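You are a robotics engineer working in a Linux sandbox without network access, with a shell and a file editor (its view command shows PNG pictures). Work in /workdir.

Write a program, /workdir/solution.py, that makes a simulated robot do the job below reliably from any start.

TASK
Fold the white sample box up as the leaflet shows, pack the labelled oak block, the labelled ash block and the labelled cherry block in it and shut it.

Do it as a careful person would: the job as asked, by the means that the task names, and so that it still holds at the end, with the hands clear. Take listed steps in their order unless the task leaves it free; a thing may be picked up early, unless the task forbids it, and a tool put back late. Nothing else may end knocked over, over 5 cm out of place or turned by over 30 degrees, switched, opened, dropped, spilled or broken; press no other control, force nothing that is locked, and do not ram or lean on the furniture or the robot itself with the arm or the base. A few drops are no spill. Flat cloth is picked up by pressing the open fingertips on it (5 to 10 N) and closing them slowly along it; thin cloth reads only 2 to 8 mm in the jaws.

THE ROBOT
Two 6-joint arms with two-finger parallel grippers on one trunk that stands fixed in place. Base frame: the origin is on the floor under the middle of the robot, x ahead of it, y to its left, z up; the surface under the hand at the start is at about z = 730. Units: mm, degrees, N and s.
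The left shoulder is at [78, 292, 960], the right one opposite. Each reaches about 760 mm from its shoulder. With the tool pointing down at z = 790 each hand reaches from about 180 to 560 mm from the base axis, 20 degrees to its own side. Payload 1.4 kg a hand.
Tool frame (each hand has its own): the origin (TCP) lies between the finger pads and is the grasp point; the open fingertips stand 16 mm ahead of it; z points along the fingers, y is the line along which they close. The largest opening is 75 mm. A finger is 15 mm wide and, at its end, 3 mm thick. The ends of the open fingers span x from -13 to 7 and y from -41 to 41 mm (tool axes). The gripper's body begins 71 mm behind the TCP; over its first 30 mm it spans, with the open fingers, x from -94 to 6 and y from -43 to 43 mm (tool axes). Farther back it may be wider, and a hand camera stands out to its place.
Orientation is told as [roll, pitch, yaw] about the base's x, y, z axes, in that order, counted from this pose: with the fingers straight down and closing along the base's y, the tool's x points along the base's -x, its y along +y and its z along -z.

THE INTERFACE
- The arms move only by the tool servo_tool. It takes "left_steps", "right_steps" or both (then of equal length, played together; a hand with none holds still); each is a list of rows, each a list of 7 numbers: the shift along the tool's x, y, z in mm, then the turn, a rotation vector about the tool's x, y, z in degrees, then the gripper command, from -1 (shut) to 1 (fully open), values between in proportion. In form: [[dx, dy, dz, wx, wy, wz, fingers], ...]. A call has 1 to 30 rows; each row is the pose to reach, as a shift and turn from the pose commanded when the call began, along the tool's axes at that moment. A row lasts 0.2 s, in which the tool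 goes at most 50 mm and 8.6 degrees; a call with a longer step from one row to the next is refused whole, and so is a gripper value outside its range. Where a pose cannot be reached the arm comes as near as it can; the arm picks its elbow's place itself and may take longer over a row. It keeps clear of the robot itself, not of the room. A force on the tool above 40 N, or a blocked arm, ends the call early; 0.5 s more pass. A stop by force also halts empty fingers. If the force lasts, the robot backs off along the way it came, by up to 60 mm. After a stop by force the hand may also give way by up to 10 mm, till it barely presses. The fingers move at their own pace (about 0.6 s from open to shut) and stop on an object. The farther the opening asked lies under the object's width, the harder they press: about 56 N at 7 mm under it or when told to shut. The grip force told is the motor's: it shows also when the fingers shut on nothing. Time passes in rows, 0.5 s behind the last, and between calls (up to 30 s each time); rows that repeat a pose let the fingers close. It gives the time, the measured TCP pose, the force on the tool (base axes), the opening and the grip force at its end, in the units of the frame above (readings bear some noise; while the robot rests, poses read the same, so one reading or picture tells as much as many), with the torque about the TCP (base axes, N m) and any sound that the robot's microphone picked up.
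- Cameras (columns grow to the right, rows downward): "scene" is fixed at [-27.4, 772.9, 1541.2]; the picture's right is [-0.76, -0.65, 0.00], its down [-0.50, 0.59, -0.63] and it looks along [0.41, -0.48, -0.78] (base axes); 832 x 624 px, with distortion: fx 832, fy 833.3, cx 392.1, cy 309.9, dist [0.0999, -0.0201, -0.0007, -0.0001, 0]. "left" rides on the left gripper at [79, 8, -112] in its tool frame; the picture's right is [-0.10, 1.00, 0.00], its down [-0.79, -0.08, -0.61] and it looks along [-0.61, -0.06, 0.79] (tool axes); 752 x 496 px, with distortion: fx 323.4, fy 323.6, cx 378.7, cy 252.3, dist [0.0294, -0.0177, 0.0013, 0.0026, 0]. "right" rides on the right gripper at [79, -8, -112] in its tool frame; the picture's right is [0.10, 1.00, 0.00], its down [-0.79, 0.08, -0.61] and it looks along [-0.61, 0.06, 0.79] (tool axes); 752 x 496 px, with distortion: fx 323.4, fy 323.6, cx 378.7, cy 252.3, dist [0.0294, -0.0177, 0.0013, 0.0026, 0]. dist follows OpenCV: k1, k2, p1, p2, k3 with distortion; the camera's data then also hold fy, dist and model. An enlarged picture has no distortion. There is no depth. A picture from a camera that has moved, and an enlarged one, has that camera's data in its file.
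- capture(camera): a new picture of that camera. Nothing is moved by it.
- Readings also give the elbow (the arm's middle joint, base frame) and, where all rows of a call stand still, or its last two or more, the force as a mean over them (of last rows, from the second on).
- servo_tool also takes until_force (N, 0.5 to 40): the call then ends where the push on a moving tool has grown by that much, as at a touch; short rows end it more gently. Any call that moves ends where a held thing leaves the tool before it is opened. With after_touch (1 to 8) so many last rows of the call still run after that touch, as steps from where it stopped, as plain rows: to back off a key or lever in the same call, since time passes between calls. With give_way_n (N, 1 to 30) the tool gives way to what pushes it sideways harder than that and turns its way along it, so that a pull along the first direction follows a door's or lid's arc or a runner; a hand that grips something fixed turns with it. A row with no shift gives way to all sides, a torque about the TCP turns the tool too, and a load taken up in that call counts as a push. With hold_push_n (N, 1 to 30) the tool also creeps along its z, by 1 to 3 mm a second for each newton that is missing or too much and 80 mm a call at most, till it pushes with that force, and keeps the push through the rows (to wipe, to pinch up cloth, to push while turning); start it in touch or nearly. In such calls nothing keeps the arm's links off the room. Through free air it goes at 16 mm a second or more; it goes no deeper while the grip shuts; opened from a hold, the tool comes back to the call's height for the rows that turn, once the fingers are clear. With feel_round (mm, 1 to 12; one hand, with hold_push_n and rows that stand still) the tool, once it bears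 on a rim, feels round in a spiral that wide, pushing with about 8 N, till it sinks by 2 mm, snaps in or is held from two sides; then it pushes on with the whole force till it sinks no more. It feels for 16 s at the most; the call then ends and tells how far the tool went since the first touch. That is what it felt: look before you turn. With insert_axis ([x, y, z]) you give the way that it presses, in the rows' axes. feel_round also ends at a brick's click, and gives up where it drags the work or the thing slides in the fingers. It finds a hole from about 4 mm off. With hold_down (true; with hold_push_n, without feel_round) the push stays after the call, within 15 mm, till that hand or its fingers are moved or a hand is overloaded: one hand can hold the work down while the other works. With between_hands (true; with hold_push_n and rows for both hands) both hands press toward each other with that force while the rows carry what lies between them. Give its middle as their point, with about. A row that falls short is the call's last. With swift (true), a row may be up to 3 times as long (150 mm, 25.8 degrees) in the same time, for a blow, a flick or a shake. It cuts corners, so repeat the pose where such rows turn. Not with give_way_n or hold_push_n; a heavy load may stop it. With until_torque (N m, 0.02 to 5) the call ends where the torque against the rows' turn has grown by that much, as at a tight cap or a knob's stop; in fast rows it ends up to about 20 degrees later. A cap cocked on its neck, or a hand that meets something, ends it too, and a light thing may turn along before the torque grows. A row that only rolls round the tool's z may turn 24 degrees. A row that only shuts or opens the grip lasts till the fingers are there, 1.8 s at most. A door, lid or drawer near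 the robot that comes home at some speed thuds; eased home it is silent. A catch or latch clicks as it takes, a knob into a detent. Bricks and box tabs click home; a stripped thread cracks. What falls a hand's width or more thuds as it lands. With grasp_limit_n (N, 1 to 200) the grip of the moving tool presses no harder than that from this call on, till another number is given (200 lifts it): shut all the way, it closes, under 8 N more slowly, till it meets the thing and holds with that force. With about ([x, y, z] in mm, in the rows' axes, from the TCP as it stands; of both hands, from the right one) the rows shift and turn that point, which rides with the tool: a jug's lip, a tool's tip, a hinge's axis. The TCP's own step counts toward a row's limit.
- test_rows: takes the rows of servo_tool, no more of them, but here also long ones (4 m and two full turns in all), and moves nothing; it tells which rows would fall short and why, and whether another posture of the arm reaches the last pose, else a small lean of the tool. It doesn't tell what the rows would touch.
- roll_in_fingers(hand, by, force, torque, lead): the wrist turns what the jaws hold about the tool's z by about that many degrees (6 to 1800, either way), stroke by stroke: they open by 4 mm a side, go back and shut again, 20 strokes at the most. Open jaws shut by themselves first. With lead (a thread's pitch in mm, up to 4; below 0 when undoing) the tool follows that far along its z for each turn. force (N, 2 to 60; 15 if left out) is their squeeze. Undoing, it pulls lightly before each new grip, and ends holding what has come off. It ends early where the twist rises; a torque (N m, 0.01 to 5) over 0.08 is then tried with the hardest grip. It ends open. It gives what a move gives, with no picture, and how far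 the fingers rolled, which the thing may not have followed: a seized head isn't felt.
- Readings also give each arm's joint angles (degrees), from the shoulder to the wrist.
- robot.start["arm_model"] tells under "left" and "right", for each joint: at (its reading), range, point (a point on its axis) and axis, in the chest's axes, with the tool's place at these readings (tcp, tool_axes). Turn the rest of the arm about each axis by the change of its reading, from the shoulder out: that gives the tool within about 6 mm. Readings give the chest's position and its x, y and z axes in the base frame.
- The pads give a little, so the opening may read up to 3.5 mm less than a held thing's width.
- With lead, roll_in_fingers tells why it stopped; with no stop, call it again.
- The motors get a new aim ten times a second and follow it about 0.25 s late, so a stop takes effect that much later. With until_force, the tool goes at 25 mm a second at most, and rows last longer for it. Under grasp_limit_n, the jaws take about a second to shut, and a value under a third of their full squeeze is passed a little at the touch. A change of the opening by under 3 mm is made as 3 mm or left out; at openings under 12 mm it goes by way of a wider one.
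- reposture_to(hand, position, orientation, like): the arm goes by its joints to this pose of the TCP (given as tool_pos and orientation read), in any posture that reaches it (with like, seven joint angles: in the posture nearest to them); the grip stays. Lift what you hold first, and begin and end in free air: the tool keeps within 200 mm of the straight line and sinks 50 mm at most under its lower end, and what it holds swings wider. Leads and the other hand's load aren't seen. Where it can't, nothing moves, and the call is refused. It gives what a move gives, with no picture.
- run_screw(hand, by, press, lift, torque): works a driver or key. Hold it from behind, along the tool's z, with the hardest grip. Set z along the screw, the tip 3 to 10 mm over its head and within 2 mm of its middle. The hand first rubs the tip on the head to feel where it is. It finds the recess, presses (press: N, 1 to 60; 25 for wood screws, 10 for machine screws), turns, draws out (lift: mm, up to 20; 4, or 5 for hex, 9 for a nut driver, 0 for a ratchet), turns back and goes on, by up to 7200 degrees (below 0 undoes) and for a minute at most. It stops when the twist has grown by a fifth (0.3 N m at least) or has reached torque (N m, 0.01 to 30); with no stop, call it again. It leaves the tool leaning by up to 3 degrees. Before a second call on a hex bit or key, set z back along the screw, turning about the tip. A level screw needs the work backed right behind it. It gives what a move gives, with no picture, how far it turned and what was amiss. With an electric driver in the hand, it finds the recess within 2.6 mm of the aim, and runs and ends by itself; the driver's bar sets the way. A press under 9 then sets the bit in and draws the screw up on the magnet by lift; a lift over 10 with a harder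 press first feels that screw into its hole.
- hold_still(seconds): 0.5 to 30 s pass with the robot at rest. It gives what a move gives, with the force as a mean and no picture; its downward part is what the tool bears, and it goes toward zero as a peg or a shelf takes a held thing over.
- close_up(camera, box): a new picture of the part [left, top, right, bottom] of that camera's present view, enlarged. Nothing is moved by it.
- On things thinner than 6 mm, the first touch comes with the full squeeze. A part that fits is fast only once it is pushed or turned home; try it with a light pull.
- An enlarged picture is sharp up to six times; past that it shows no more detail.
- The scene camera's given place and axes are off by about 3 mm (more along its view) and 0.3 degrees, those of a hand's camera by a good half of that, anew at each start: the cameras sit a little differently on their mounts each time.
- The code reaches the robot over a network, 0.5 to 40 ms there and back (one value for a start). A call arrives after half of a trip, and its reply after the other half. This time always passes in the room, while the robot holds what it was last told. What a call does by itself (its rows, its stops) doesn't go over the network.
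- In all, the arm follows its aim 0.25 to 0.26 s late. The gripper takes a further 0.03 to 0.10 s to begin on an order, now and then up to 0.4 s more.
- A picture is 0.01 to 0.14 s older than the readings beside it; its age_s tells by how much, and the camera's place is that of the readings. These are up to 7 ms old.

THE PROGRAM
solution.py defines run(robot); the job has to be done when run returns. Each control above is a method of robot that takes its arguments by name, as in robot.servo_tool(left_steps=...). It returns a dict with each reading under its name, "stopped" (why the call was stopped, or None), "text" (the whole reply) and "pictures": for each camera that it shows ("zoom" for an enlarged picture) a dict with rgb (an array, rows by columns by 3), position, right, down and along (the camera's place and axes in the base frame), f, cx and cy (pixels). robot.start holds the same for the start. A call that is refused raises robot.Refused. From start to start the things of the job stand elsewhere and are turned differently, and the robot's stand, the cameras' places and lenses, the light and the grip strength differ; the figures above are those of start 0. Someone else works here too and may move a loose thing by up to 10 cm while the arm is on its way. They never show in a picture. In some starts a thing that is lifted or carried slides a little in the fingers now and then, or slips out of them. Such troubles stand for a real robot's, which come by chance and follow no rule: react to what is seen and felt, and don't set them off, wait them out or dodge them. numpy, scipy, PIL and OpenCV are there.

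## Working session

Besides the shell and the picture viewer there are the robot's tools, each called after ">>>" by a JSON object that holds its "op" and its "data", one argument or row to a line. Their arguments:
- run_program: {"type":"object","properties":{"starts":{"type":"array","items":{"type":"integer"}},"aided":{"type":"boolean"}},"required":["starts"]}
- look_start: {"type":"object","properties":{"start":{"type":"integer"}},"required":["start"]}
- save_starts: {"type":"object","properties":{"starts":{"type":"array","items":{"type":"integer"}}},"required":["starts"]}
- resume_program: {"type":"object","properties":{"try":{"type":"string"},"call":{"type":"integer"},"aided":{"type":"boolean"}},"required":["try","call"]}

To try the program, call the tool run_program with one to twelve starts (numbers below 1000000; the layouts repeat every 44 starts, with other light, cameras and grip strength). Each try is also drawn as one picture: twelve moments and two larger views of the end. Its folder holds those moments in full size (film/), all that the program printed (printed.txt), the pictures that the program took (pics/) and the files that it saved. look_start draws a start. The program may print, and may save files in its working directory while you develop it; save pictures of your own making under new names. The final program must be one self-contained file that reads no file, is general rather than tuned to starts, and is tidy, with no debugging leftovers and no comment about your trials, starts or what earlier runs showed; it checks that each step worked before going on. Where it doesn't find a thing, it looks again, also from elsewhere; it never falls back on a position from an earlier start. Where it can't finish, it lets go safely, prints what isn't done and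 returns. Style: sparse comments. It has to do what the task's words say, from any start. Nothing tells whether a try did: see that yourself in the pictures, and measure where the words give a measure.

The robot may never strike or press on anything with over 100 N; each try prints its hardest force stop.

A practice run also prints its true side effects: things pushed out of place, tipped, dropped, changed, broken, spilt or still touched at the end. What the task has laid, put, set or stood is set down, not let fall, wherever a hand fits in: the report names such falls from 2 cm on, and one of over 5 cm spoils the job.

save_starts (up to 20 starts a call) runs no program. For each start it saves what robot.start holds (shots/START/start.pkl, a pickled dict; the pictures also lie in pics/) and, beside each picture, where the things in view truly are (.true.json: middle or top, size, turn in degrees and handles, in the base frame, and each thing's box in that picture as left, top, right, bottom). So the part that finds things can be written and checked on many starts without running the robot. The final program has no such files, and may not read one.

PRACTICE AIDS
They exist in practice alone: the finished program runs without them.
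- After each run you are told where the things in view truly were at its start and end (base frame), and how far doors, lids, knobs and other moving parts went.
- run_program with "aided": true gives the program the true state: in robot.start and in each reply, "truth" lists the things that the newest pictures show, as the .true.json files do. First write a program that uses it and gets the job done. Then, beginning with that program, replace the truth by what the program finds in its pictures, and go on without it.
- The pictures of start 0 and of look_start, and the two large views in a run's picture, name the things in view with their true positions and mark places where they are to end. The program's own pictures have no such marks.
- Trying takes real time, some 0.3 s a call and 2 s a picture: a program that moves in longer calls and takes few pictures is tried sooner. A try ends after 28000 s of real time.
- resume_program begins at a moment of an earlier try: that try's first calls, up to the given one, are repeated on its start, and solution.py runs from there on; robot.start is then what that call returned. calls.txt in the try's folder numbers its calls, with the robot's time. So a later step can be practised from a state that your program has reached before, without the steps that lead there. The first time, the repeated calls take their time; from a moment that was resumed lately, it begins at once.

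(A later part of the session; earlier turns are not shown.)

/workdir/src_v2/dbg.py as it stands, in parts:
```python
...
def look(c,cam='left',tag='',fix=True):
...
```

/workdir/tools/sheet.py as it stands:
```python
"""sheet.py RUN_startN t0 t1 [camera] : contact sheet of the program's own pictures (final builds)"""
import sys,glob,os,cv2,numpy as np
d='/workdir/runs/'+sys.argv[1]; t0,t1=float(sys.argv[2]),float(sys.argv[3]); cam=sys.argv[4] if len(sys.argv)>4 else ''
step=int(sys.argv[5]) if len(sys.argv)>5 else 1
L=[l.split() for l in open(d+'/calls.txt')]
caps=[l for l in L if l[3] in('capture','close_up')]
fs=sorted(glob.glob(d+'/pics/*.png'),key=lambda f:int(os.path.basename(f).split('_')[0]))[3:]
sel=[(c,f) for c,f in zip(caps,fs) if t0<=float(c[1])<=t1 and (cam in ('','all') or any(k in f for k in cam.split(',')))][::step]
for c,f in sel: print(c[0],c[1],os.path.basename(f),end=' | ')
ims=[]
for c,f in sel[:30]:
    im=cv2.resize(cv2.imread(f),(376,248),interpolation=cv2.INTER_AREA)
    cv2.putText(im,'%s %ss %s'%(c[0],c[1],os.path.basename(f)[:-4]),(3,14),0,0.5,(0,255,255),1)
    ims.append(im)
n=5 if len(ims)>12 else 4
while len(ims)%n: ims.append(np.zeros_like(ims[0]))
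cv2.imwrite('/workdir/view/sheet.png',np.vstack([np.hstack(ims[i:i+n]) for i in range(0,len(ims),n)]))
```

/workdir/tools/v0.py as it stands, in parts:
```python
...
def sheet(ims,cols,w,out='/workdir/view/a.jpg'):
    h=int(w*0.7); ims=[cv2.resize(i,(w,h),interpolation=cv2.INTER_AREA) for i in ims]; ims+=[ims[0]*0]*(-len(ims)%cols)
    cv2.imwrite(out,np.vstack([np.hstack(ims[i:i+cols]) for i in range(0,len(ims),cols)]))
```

View /workdir/view/s1.png

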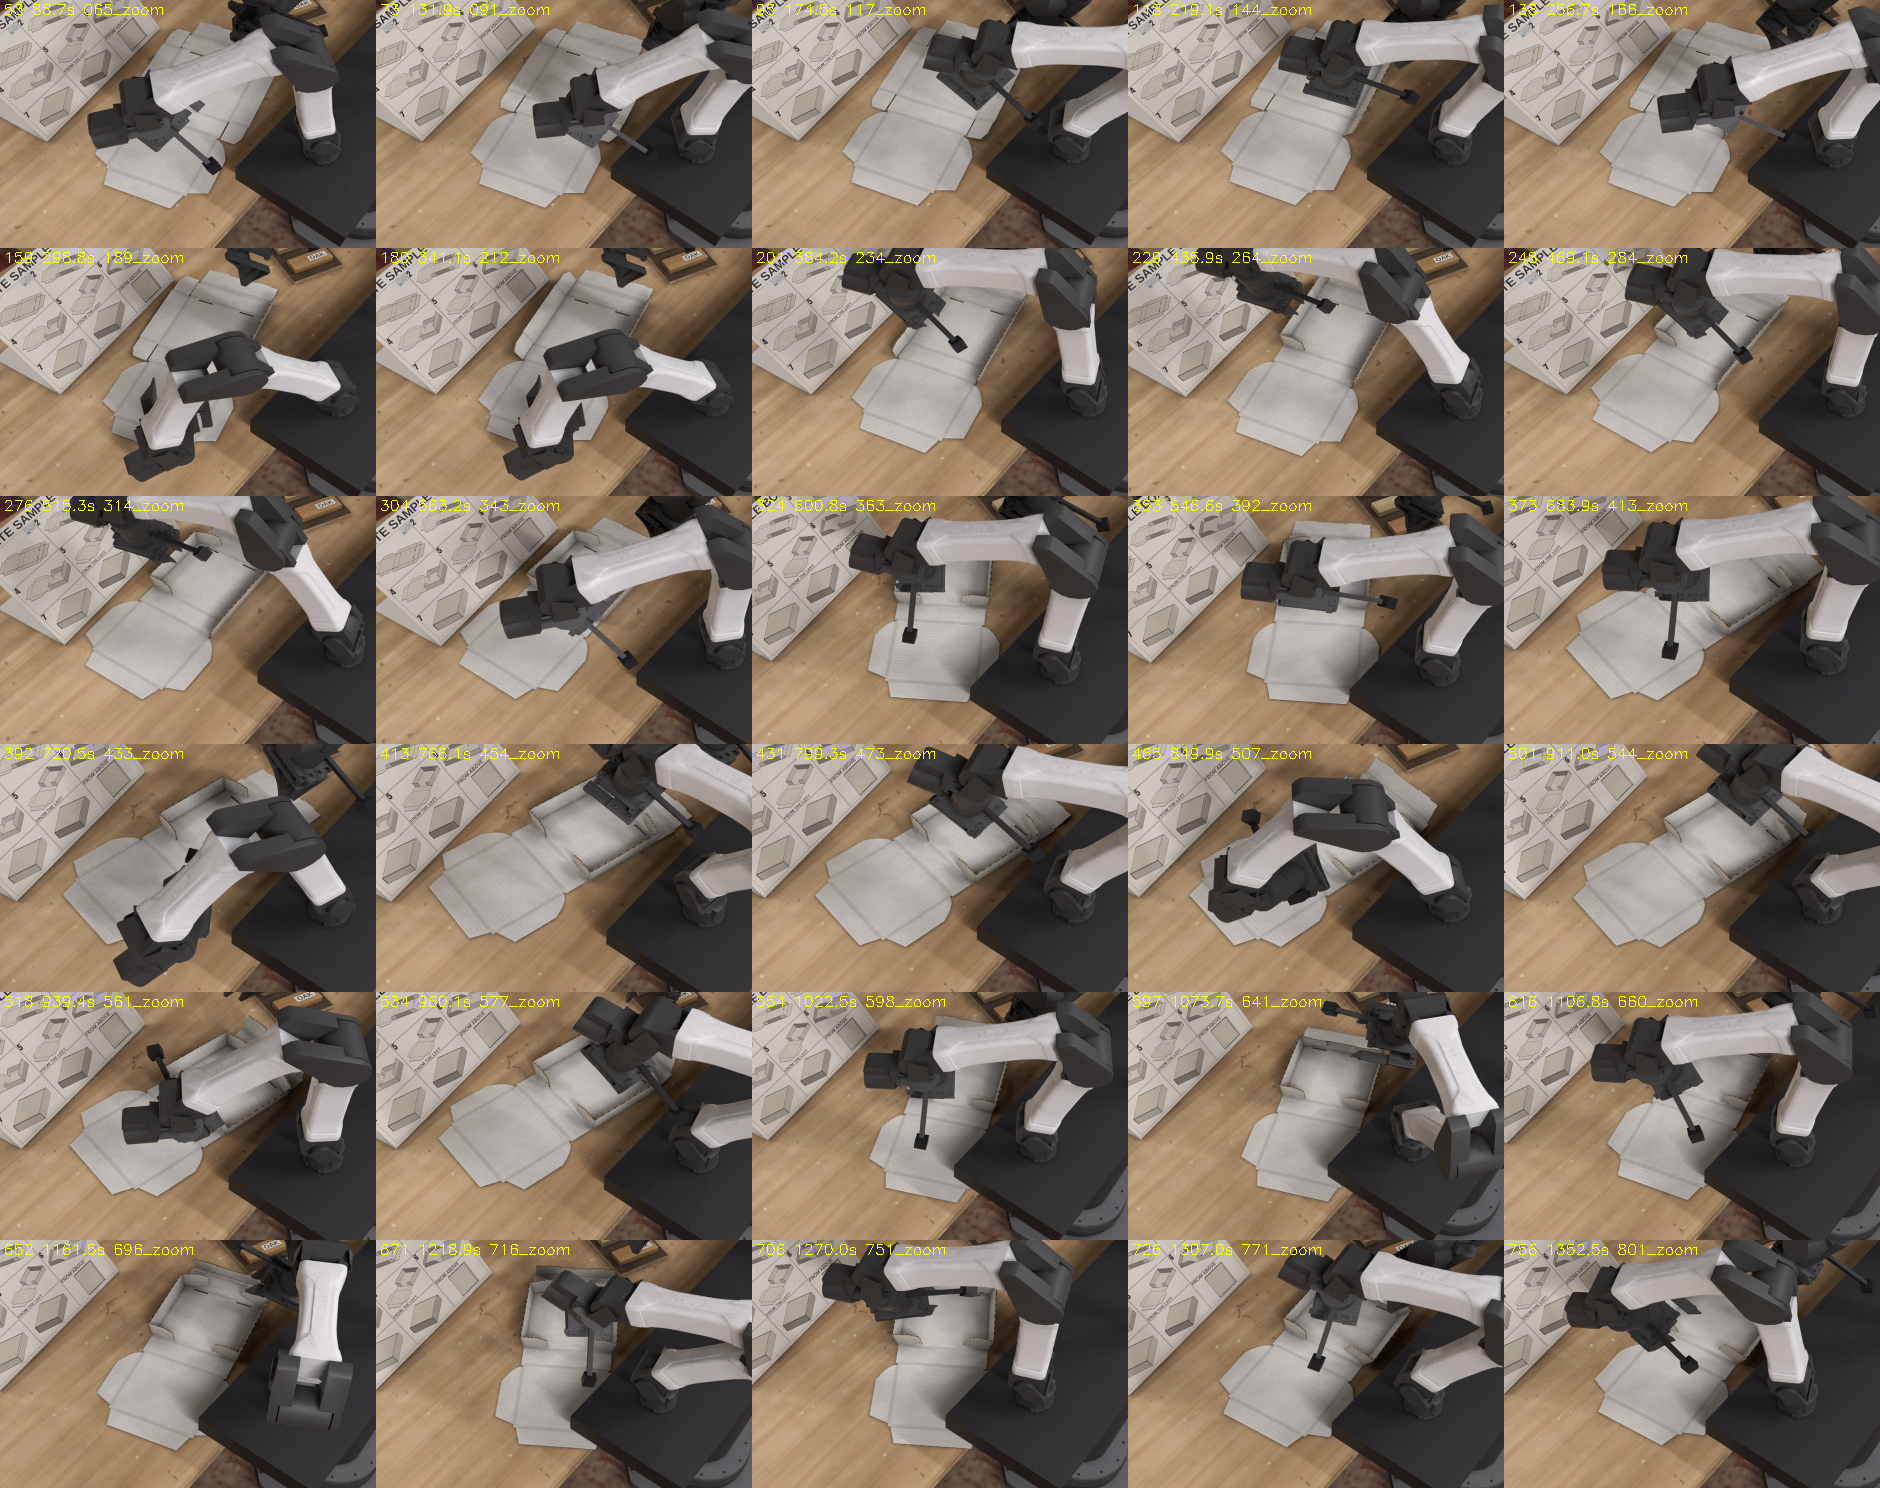

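```bash
cd /workdir; python3 tools/sheet.py 095_start2204 905 1280 left,right; sed -n 555,600p runs/095_start2204/calls.txt | awk '{printf "%s %s %s; ",$1,$2,substr($4,1,5)}'; echo; sed -n 617,655p runs/095_start2204/calls.txt | awk '{printf "%s %s %s; ",$1,$2,substr($4,1,5)}'
```

```text
499 910.7 542_left.png | 500 910.8 543_right.png | 505 921.4 548_left.png | 516 939.2 559_left.png | 517 939.3 560_right.png | 521 945.0 564_left.png | 532 959.8 575_left.png | 533 959.9 576_right.png | 538 1000.3 582_left.png | 552 1022.2 596_left.png | 553 1022.4 597_right.png | 558 1029.4 602_left.png | 564 1035.7 608_right.png | 595 1073.5 639_left.png | 596 1073.6 640_right.png | 601 1087.7 645_left.png | 614 1106.5 658_left.png | 615 1106.7 659_right.png | 620 1115.0 664_left.png | 628 1124.0 672_right.png | 650 1161.3 694_left.png | 651 1161.4 695_right.png | 656 1199.3 701_left.png | 669 1218.7 714_left.png | 670 1218.8 715_right.png | 676 1232.2 721_left.png | 684 1241.4 729_right.png | 704 1269.8 749_left.png | 705 1269.9 750_right.png | 555 1025.8 servo; 556 1028.3 servo; 557 1029.4 hold_; 558 1029.4 captu; 559 1029.5 captu; 560 1031.3 servo; 561 1033.9 servo; 562 1034.7 servo; 563 1035.7 hold_; 564 1035.7 captu; 565 1035.9 captu; 566 1038.1 servo; 567 1039.4 servo; 568 1040.8 servo; 569 1041.7 servo; 570 1042.9 servo; 571 1043.8 servo; 572 1045.1 servo; 573 1046.3 servo; 574 1047.3 servo; 575 1048.3 servo; 576 1049.2 servo; 577 1050.0 servo; 578 1050.9 servo; 579 1051.9 servo; 580 1053.0 servo; 581 1054.2 servo; 582 1055.4 servo; 583 1056.3 servo; 584 1057.6 servo; 585 1058.9 servo; 586 1060.6 servo; 587 1061.4 servo; 588 1062.7 servo; 589 1064.3 servo; 590 1065.2 repos; 591 1070.2 servo; 592 1071.0 repos; 593 1072.4 servo; 594 1073.4 hold_; 595 1073.5 captu; 596 1073.6 captu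; 597 1073.7 close; 598 1083.0 servo; 599 1086.6 servo; 600 1087.6 hold_; 
617 1111.2 servo; 618 1113.9 servo; 619 1115.0 hold_; 620 1115.0 captu; 621 1115.1 captu; 622 1116.9 servo; 623 1118.3 servo; 624 1119.6 servo; 625 1122.2 servo; 626 1122.9 servo; 627 1124.0 hold_; 628 1124.0 captu; 629 1124.1 captu; 630 1125.7 servo; 631 1127.1 servo; 632 1129.6 servo; 633 1131.4 servo; 634 1132.5 servo; 635 1133.5 servo; 636 1134.5 servo; 637 1135.2 servo; 638 1136.0 servo; 639 1138.5 hold_; 640 1141.2 servo; 641 1143.6 servo; 642 1148.8 servo; 643 1151.1 servo; 644 1153.3 servo; 645 1154.2 repos; 646 1157.3 servo; 647 1158.2 repos; 648 1160.2 servo; 649 1161.2 hold_; 650 1161.3 captu; 651 1161.4 captu; 652 1161.5 close; 653 1194.9 servo; 654 1198.3 servo; 655 1199.3 hold_; 
```

View /workdir/view/sheet.png

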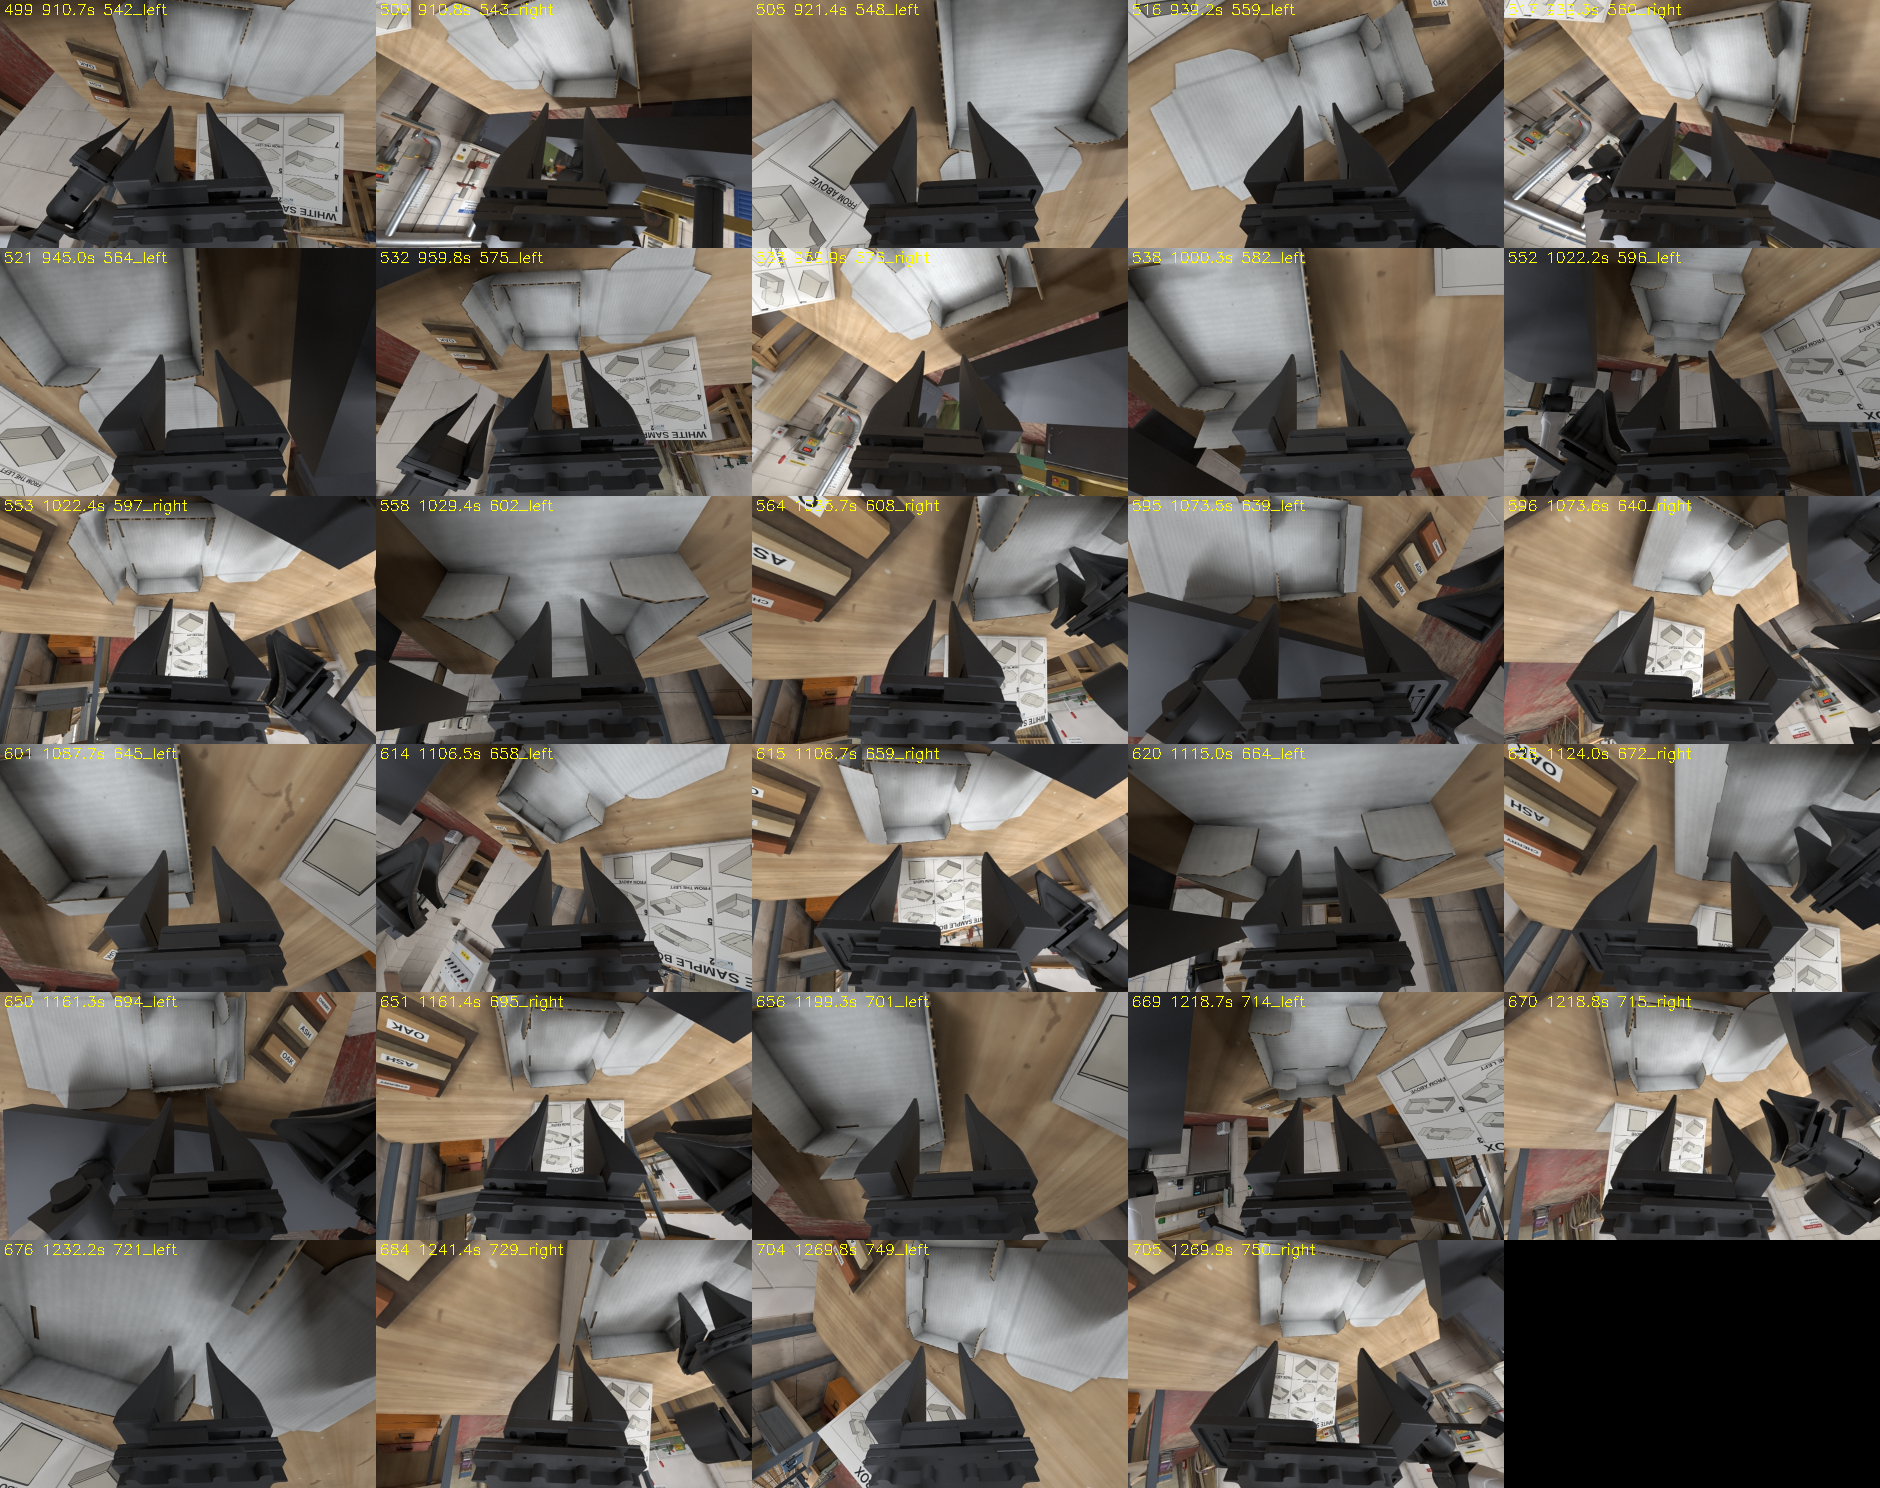

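```bash
cd /workdir; for d in runs/091_* runs/092_*; do echo -n "$(basename $d): "; grep -E "DO (Roll|Reroll|Crease|Raise|FrontPinch)|TROUBLE|SETBACK|!! " $d/log.txt | sed -E 's/^[0-9]+ +//' | awk '/^DO/{printf "%s ",$2} /^TROUBLE/{printf "[T:%s %s %s] ",$3,$4,$NF} /^SETBACK/{printf "[SET] "} /^!!/{ if ($0 ~ /force/) printf "<F> "; else if ($0 ~ /click/) printf "<c> "; else if ($0 ~ /block/) printf "<B> "}'; echo; done; cat tools/brief.py | head -30
```

```text
091_start13: FrontPinch Raise Crease Roll <c> 
091_start15: FrontPinch Raise Crease Roll <c> <F> [T:left arm stopped] 
091_start18: FrontPinch Raise Crease Roll <c> 
091_start21: FrontPinch Raise Crease Roll <c> 
091_start22: FrontPinch Raise Crease Roll <c> 
091_start24: FrontPinch Raise Crease Roll <c> [T:box has moved] [T:box has moved] [T:box has moved] [T:box has moved] 
091_start25: FrontPinch Raise Crease [T:left arm stopped] Roll <c> Crease Roll 
091_start27: <F> [T:left arm stopped] FrontPinch Raise Crease Roll <c> <B> [T:left arm stopped] 
091_start29: FrontPinch Raise Crease Roll <c> [T:block has moved] 
091_start31: FrontPinch Raise Crease Roll <c> <F> [T:left arm stopped] 
091_start32: FrontPinch Raise Crease Roll <c> 
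091_start72: FrontPinch Raise Crease Roll <c> <F> [T:left arm stopped] 
092_start36: FrontPinch Raise Crease Roll <c> 
092_start37: FrontPinch Raise Crease Roll <c> [T:right arm stopped] 
092_start38: FrontPinch Raise Crease Roll <c> 
092_start39: FrontPinch Raise Crease Roll <c> 
092_start42: <F> [T:left arm stopped] FrontPinch Raise Crease Roll <c> 
092_start43: FrontPinch Raise Crease Roll <c> <F> [T:left arm stopped] 
092_start49: FrontPinch Raise Crease Roll <c> 
092_start58: <F> [T:left arm stopped] FrontPinch Raise Crease Roll <c> 
092_start60: FrontPinch Raise Crease Roll <c> 
092_start61: FrontPinch Raise Crease Roll <c> [SET] [T:block has moved] [T:block has moved] [SET] [T:block has moved] [T:block has moved] [SET] 
092_start70: <F> [T:left arm stopped] FrontPinch Raise Crease Roll <c> 
092_start85: FrontPinch Raise Crease Roll <c> 
# one line per stroke: python3 tools/brief.py run_start [from_call [to_call]]
import sys,re
a=int(sys.argv[2]) if len(sys.argv)>2 else 0; b=int(sys.argv[3]) if len(sys.argv)>3 else 99999
out=[]
for l in open(f'/workdir/runs/{sys.argv[1]}/log.txt'):
    m=re.match(r'(\d+) +(.*)',l.rstrip())
    if not m: out.append('\n'+l.rstrip()[:120]); continue
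    n,t=int(m[1]),m[2]
    if not a<=n<=b or re.match('-- ck|glance|touch|level|searched|blocks|left|right|calib',t): continue
    t=re.sub(r'\s+',' ',t); t=re.sub(r'\.0\b','',t); t=re.sub(r'(\d)\.(?=[ \]])',r'\1',t)
    if t.startswith('DO'): out.append('\n%d '%n+re.sub(r'hold.*at','at',t[3:]).replace(', ',',').replace('left','L').replace('right','R').replace('score ','s').replace('front ear','fe').replace('back ear','be'))
    elif t.startswith('check'): out.append('> '+' '.join(re.findall(r'\S+~-?\d+',t))+(' '+re.search('BAD.*',t)[0] if 'BAD' in t else ''))
    elif re.match('==|carry|slide|pack|END|board',t): out.append('\n%d '%n+t)
    elif t.startswith('peek'): out.append(t[5:])
    elif re.match('!!|TROUBLE',t): out.append(t[:60])
    else: out.append(re.sub(r' box\(.*\)','',re.sub(r'\[.*\] ?| p\d+|g ','',t)).strip()+';')
print(' '.join(out))
```

```bash
cd /workdir; python3 tools/sheet.py 095_start2204 1260 1780 left,right | cut -c1-100;  sed -n 672,960p runs/095_start2204/calls.txt | awk '{d=$2-p; p=$2; k=substr($4,1,1); if($4=="close_up") printf "Z%s\n",$1; else if (k=="s") printf "%.1f ",d; else printf "%s ",k}'
```

```text
704 1269.8 749_left.png | 705 1269.9 750_right.png | 710 1285.2 755_left.png | 724 1306.8 769_left.p
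1223.8 6.6 0.7 h c c 1.8 1.4 1.3 2.6 0.9 h c c 2.9 1.0 1.2 1.0 0.9 1.0 0.9 1.0 1.6 1.9 3.2 0.9 2.4 1.6 1.5 2.1 2.1 h c c Z706
10.4 3.7 h c c 2.4 1.0 1.1 2.6 1.4 1.3 0.9 1.2 1.6 3.0 3.9 h c c Z726
3.5 2.1 h c c 1.8 1.3 1.4 2.5 0.8 h c c 2.0 1.3 1.4 2.3 1.8 6.6 1.0 1.5 1.8 1.3 1.6 3.1 2.7 h c c Z756
4.9 2.7 h c c 1.8 1.4 1.3 2.8 0.7 h c c 1.8 1.3 1.4 2.3 1.6 6.6 3.2 1.3 1.6 1.3 1.6 1.9 2.1 1.8 h c c Z787
r 2.1 r 2.2 h c c 1.8 1.3 1.4 2.5 0.8 h c c 1.8 1.3 1.4 2.4 1.5 6.6 1.9 1.3 1.9 1.3 1.6 1.7 1.8 r 3.2 h c c Z821
3.0 r 2.3 h c c 1.8 1.4 1.3 2.6 0.7 h c c 1.8 2.4 1.5 6.7 1.5 1.4 1.7 1.2 1.5 2.3 3.2 h c c Z850
15.6 2.9 h c c 2.4 0.9 1.1 2.6 1.3 1.4 0.9 1.1 1.6 2.7 5.1 h c c Z870
5.0 4.0 h c c 1.8 1.4 2.5 0.8 h c c 1.8 1.4 1.3 1.6 6.0 1.4 1.9 1.4 1.5 2.3 1.9 1.8 h c c Z898
r 3.4 r 2.7 h c c 2.4 1.0 1.1 1.8 1.4 1.4 1.1 1.2 1.5 3.9 3.7 h c c Z920
5.9 4.1 h c c 1.8 2.6 0.7 h c c 1.8 1.3 1.4 1.3 1.6 6.6 0.8 1.5 1.8 1.1 1.6 2.2 2.9 h c c Z948
20.3 3.0 h c c 2.3 1.0 1.1 1.4 1.3 1.4 0.9 
```

View /workdir/view/sheet.png

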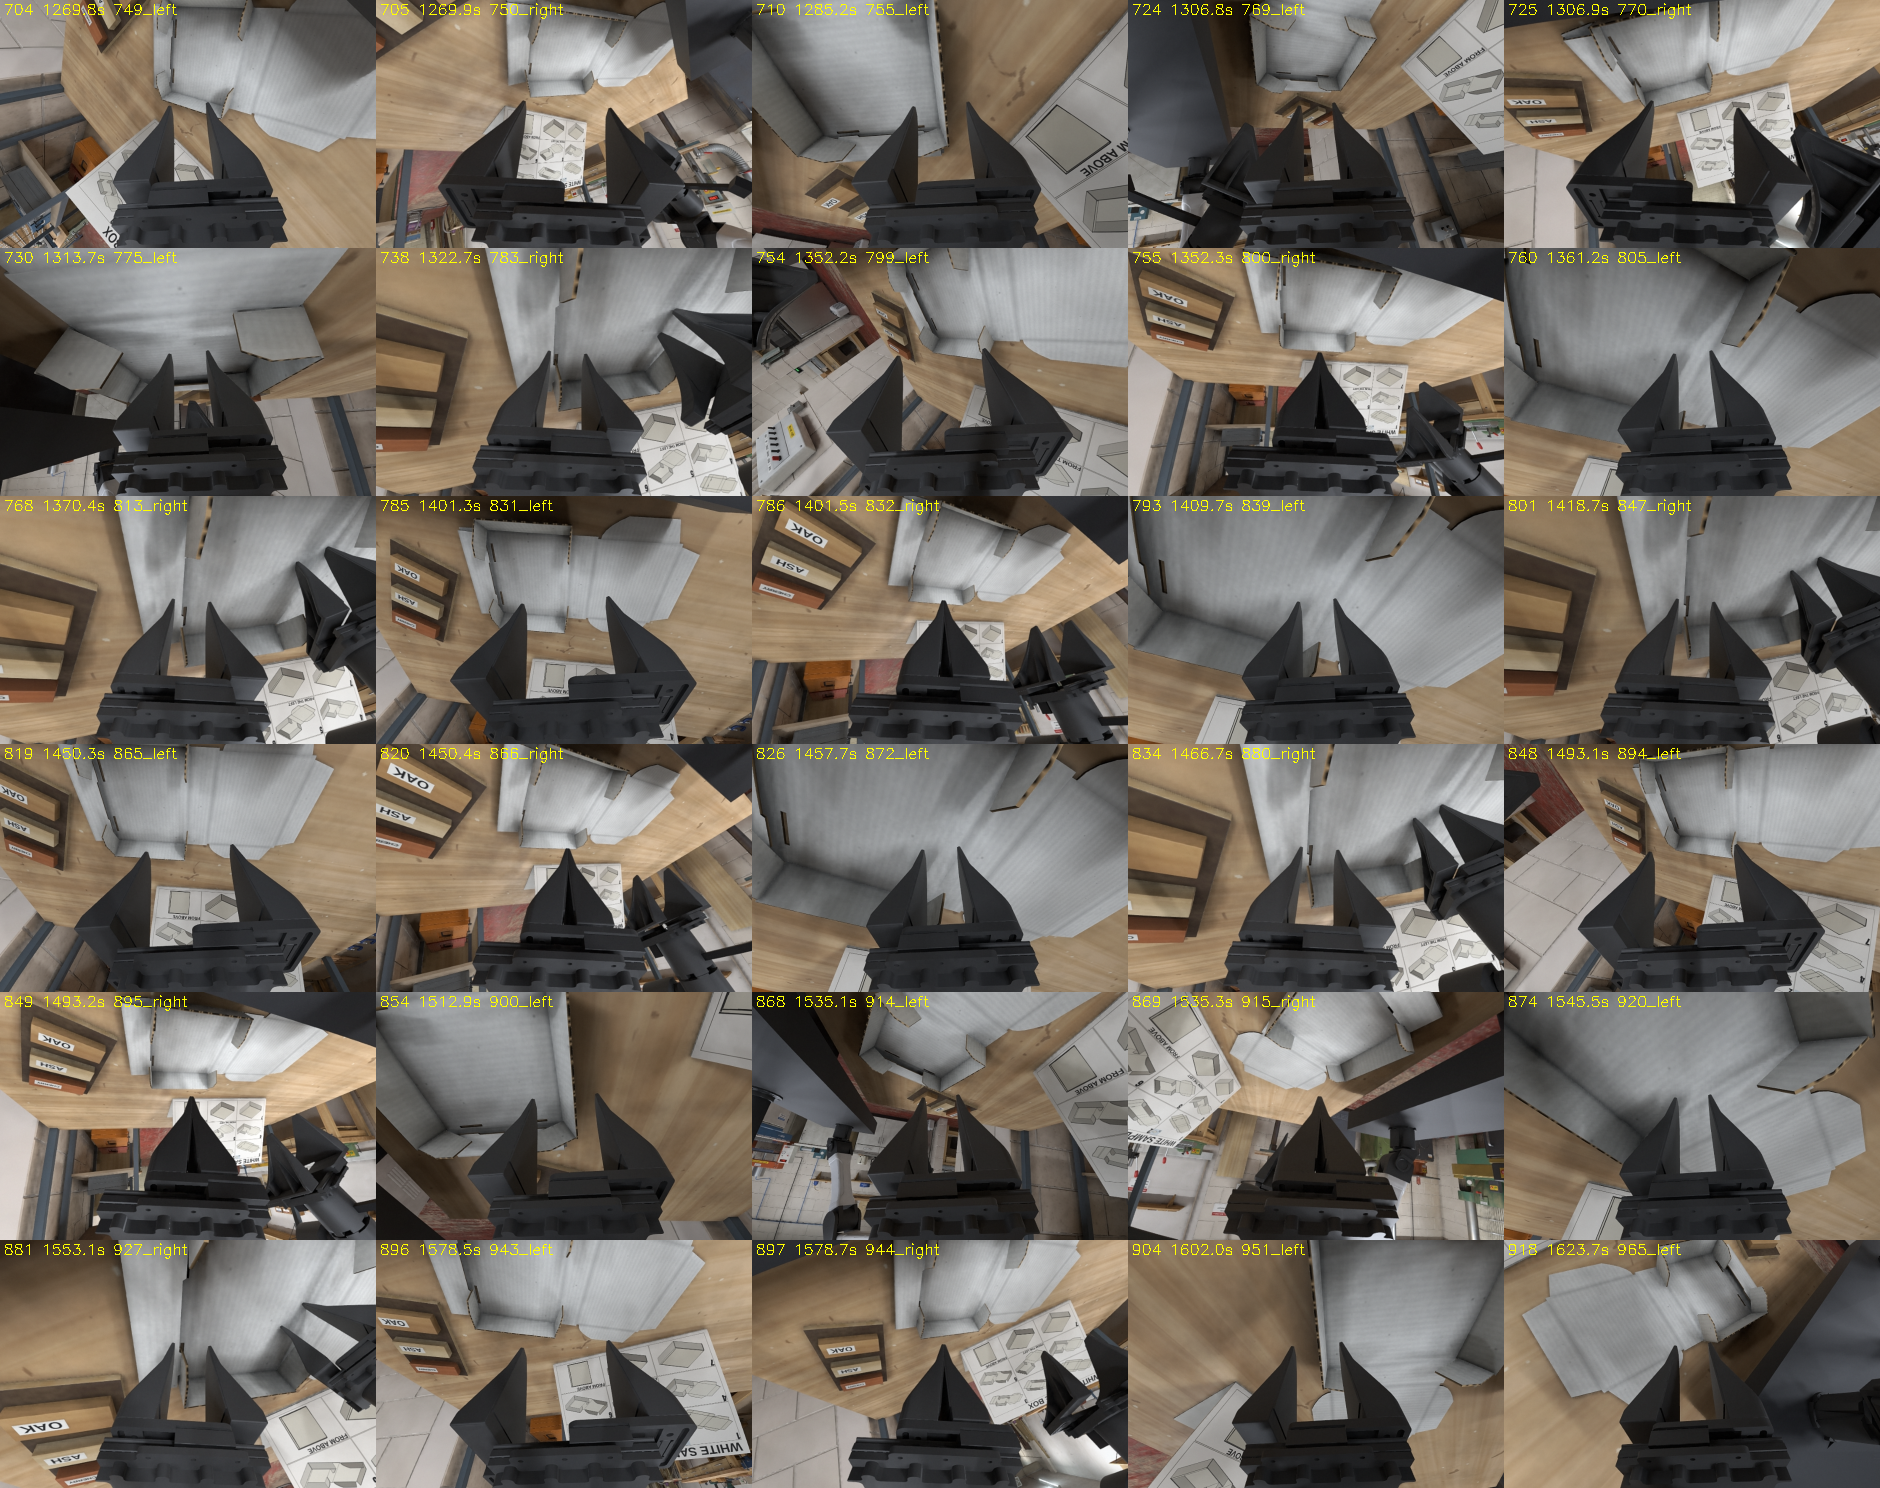

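```bash
cd /workdir
cat tools/blockset.py; cat tools/env.py; cat tools/mk.sh; sed -n 60,88p src/dbg.py; grep -A3 "held" runs/092_start36/log.txt | head -30; sed -n 256,365p src/see.py
```

```text
# offline: rebuilds the views in which blocks were looked for: exec(...); for run,p,cell,view,truth in block_views('085')
import glob,json,types
exec(open('/workdir/tools/env.py').read())
from PIL import Image
def block_views(RUN,most=99):
    for d in sorted(glob.glob(f'/workdir/runs/{RUN}_start*')):
        L=pickle.load(open(d+'/log.pkl','rb')); st=pickle.load(open(d+'/ck.pkl','rb'))['start']
        fs=sorted((f for f in glob.glob(d+'/pics/*.png') if not f.split('/')[-1].startswith('000')),key=lambda f:int(f.split('/')[-1].split('_')[0]))
        ps=sorted({int(m) for m in re.findall(r'blocks p(\d+)',open(d+'/log.txt').read())})[:most]
        c=Cell(types.SimpleNamespace(start=st)); last=None; blocks={}
        for r in L:
            if 'left_opening' in r and not r['kind'].startswith(('capture','close')): last=r
            if r['kind'].startswith(('capture','close')):
                for t in r.get('truth') or []:
                    if 'block' in t['name']: blocks[t['name'][9:-6]]=t
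            if r['kind']=='capture right' and r['pic'] in ps:
                c.reply=last; c.mount_errors=r['mount']
                for h,a in c.arms.items(): a.offset=r['arms'][h]['offset']
                f=fs[r['pic']-1]; P=json.load(open(f[:-3]+'json')); P['rgb']=np.array(Image.open(f).convert('RGB'))
                yield d.split('/')[-1],r['pic'],c,View(c,'right',P),dict(blocks)
# offline planning helpers: exec(open('tools/env.py').read()); c=cell_for(layout)
import pickle,os,sys,time
os.chdir('/tmp'); exec(open('/workdir/solution.py').read()); LOG=sys.stdout; LAY=pickle.load(open('/workdir/layouts.pkl','rb'))
def cell_for(i,free=False):
    class R: start=pickle.load(open(f'/workdir/shots/{i}/start.pkl','rb'))
    c=Cell(R()); L=LAY[i]; E=L['edge']; c.box=L['box']; c.table_edge=E[0,3]+(E[1,3]-150)*np.tan(np.radians(yaw_of(E)))
    c.obstacles={} if free else {'leaflet':leaflet_block(L['leaflet']),'board':(L['board'],vec(-70,-125,-12),vec(70,125,30))}
    return c
#!/bin/bash
# mk.sh ['python lines appended']  : dev build;   mk.sh final : final build (lines ending #D dropped, #F kept)
cd /workdir; F="src/core.py src/model.py src/plan.py src/see.py src/find.py src/cell.py src/place.py src/fold.py src/pack.py src/lid.py src/main.py"
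if [ "$1" = final ]; then cat $F | grep -v '#D$' | sed 's/  #F$//' > solution.py
else (cat $F | grep -v '#F$'; cat src/dbg.py; echo "$1") > solution.py; fi
python3 -m py_compile solution.py
    SPY.ck[SPY.n]=pickle.dumps(dict(cell={k:v for k,v in vars(c).items() if k not in('robot','arms','failures','chosen')},arms={h:{k:v for k,v in vars(a).items() if k not in('cell','kin','brace')} for h,a in c.arms.items()},step=SPY.step,pic=SPY.pic))
    note('-- ck')
    if LIMIT and SPY.n>LIMIT: raise KeyError('limit')
def stage(c,steps):
    SPY.step=len(STEPS)-STEPS.index(steps[0]); note('==',steps[0][0],'t%.0f'%SPY.t,'cpu%.0f wall%.0f'%(time.process_time(),time.time()-T0)); checkpoint(c)
def begin(robot,steps):
    global SPY,RESUME
    SPY=Spy(robot)
    if isinstance(RESUME,list):
        def off(r):
            L=[x for x in pickle.load(open(f'/workdir/runs/{r[0]}/log.pkl','rb')) if x['n']<=r[1] and 'time' in x]; return abs(L[-1]['time']-robot.start['time'])+np.abs(np.subtract(L[-1]['right_tool_pos'],robot.start['right_tool_pos'])).sum()
        RESUME=min(RESUME,key=off)
    if RESUME:
        old=pickle.load(open(f'/workdir/runs/{RESUME[0]}/ck.pkl','rb')); SPY.start=old['start']; SPY.n=RESUME[1]; SPY.ck={k:v for k,v in old['ck'].items() if k<=SPY.n}; st=pickle.loads(old['ck'][SPY.n])
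    c=SPY.cell=Cell(SPY)
    if RESUME:
        vars(c).update(st['cell']); steps=steps[RESUME[2] if len(RESUME)>2 else -st['step']:]
        for h,a in c.arms.items(): vars(a).update(st['arms'][h])
    if STOP: steps=steps[:len(steps)-(len(STEPS)-STOP)]
    return c,steps
def finish(c):
    peek(c); note('END t%.0f cpu%.0f wall%.0f mem%d'%(SPY.t,time.process_time(),time.time()-T0,resource.getrusage(0).ru_maxrss/1000))
_run=run
def run(robot):
    try: _run(robot)
    except Exception: note(traceback.format_exc()); print(traceback.format_exc()[-600:])
    finally:
        pickle.dump(SPY.log,open('log.pkl','wb')); pickle.dump(dict(start=SPY.start,ck=SPY.ck),open('ck.pkl','wb'))
RESUME=None; STOP=0; LIMIT=0
600    held g 9.5 4.8 [ 0.5 12.6] [-9.  12.7] p183  box(365, 150, 27, 0)
602   !!  click, click
603    ridge g 9.5 4.7 [ 0.6 12.2] [-8.9 12.3] p184 top=85 inner=96
603    presser [ 71.2 -78.1  42.9] [2.3, -0.6, 29.0]
--
774   !! stopped in row 19 (left hand): the held thing left the tool; the commanded  
778    over g 3.8 6.7 [-8.4 23.6] [-12.   22.3] p233 tuck=104 box(412, 144, -10, 0)
788 check p236 t1351 sup 483 0.78 err [-8.3  3.6  0.4] tuck~57.5+-0.8 | tuck=58 box(414, 146, -10, 0) 
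788 -- ck
--
847    held 41.5 32.5
849    peek p253 
861 check p256 t1473 sup 681 0.81 err [-8.1  2.4 -0.3]  |  box(386, 124, -8, 0) 
861 -- ck
--
880    held 41.5 35.9
883    peek p260 
894 check p263 t1526 sup 699 0.85 err [-7.9  2.5 -0.2]  |  
894 -- ck
--
908    held 41.2 32.7
912    peek p267 
924 check p270 t1576 sup 645 0.84 err [-7.8  2.4 -0.2]  |  
924 -- ck
def support(cell, views, names=NAMES):
    """How many edge points of these panels the views bear out, and which share that is of those in sight."""
    found = total = 0.0
    for view in views:
        edges = box_edges(cell.box, cell.angles, view.eye, names)
        evidence, weight = view.evidence(edges.points, edges.along, np.where(edges.cut, 1.0, 2.5))
        found, total = found + evidence @ weight, total + weight.sum()
    return found, found / (total + 1e-6)


def register(cell, views, view):
    """Adds a view of the flat blank to those from which the arms' and cameras' errors are learnt."""
    view.locate()
    seen, score = search([view], lambda eye: box_edges(cell.box, cell.angles, eye), cell.box, 54, 10, 9)
    if score < 15:
        return
    back, R = cell.box @ inv(seen), view.carrier[:3, :3]
    view.slip[:] = np.r_[(apply(back, view.eye) - view.eye) @ R, turn_of(back[:3, :3]) @ R]
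    view.locate()
    views.append(view)
    refine(cell, views, (9, 7, 5, 3, 2, 1.5), {}, True)
    if support(cell, [view])[1] < 0.6:
        views.pop().slip[:] = 0
        refine(cell, views, (7, 5, 3, 2, 1.5), {}, True)


def bent(name, angle):
    """The wall top is too narrow to be told from the inner wall, so the two share one bend."""
    top = float(np.clip(0.8 * (angle - 8), 0, 87))
    return {'top': top, 'inner': angle - top} if name == 'inner' else {name: angle}


def bend_of(angles, name):
    return angles[name] + (angles['top'] if name == 'inner' else 0)


def scan(cell, views, angles, name, loose):
    """The angles of this crease, and of those beyond it, that the views bear out best."""
    def score(trial):
        return sum(view.score(*box_edges(cell.box, trial, view.eye, names)[:2], 2.0) for view in views)
    names = [other for other in NAMES if not any(other in family(crease) for crease in loose if crease in family(name)[1:])]
    now, options = bend_of(angles, name), [angles]
    if name in loose:
        low, high = (-90, 140) if 'ear' in name else (0, 190) if name == 'inner' else (-25, 140) if name == 'lid' else (0, 140)
        trials = np.arange(low, high, 1.5 if name == 'lid' else 3.0)
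        options = [{**angles, **bent(name, angle)} for angle in trials]
        scores = np.r_[-np.inf, [score(option) for option in options] - 0.03 * np.abs(trials - now), -np.inf]
        peaks = np.flatnonzero((scores[1:-1] >= scores[:-2]) & (scores[1:-1] > scores[2:]) & (scores[1:-1] > scores.max() - 6))
        options = [options[i] for i in sorted(peaks, key=lambda i: -scores[i + 1])[:3]]
        options += [{**angles, name: angle} for angle in (0.0, 20.0, 90.0) if name == 'back']
    for child in family(name)[1:]:
        if child != 'top' and PANELS[child][0] in (name, 'top'):
            options = [scan(cell, views, option, child, loose) for option in options]
    names = NAMES
    return max(options, key=score) if len(options) > 1 else options[0]


def locate(cell, views, names=NAMES):
    """Finds the box by these panels: near its last place or, if the views don't bear that out, farther off."""
    def edges(eye):
        return box_edges(cell.box, cell.angles, eye, names)
    last = cell.box
    near, score = cell.box, _ = search(views, edges, last, 20, 6, 4)
    refine(cell, views, (4, 2.5), {}, names=names)
    if support(cell, views, names)[1] < 0.72:
        far, rival = search(views, edges, search(views, edges, last, 130, 40, 10)[0], 12, 4, 4)
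        cell.box = far if rival > score else near
        refine(cell, views, (4, 2.5), {}, names=names)


Fit = namedtuple('Fit', 'merit share box angles doubts')


def fit_creases(cell, views, worked):
    """Finds the creases of a box whose place is about known; those that were worked on may stand anyhow."""
    loose = set(worked)
    for _ in range(2):
        for name in ('side+', 'side-', 'front', 'back'):
            cell.angles = dict(scan(cell, views, cell.angles, name, loose))
        leeway = {name: 10.0 if name in loose | {'top'} else 3.0 for name in CREASES if name not in cell.locked}
        doubts = refine(cell, views, (3, 2, 1.5), leeway)
        amiss = {name for name in set(leeway) - {'top'} for found, share in [support(cell, views, [name])]
                 if share < 0.5 and found > 8 * share + 1e-3}
        if amiss <= loose:
            break
        loose |= amiss
    found, share = support(cell, views)
    return Fit(found * (1 - 0.45 / max(share, 0.01)), share * (found > 60), cell.box, cell.angles, doubts)


def track(cell, views, worked):
    """Finds the box and its creases again; tries other places for it while the views don't bear the fit out."""
    box, angles = cell.box, dict(cell.angles)
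    still = [name for name in NAMES if not any(name in family(crease) for crease in worked)]
    locate(cell, views, still)
    best = fit_creases(cell, views, worked)
    for names, span, turn, step in ((NAMES, 30, 9, 5), (NAMES, 130, 40, 10), (still, 130, 40, 10)):
        guess = {**angles, **{name: best.angles[name] for name in worked}}
        options = places(views, lambda eye: box_edges(box, guess, eye, names), box, span, turn, step)
        for _ in range(3):
            if best.share > 0.72:
                break
            for view in views:
                view.reset()
            cell.box, cell.angles = next(options)[0], dict(guess)
            cell.box = search(views, lambda eye: box_edges(cell.box, guess, eye, names), cell.box, step, 0.3 * step, 2.5)[0]
            refine(cell, views, (3, 2), {}, names=names)
            best = max(best, fit_creases(cell, views, worked), key=lambda fit: fit.merit)
    cell.box, cell.angles = best.box, dict(best.angles)
    return best
```

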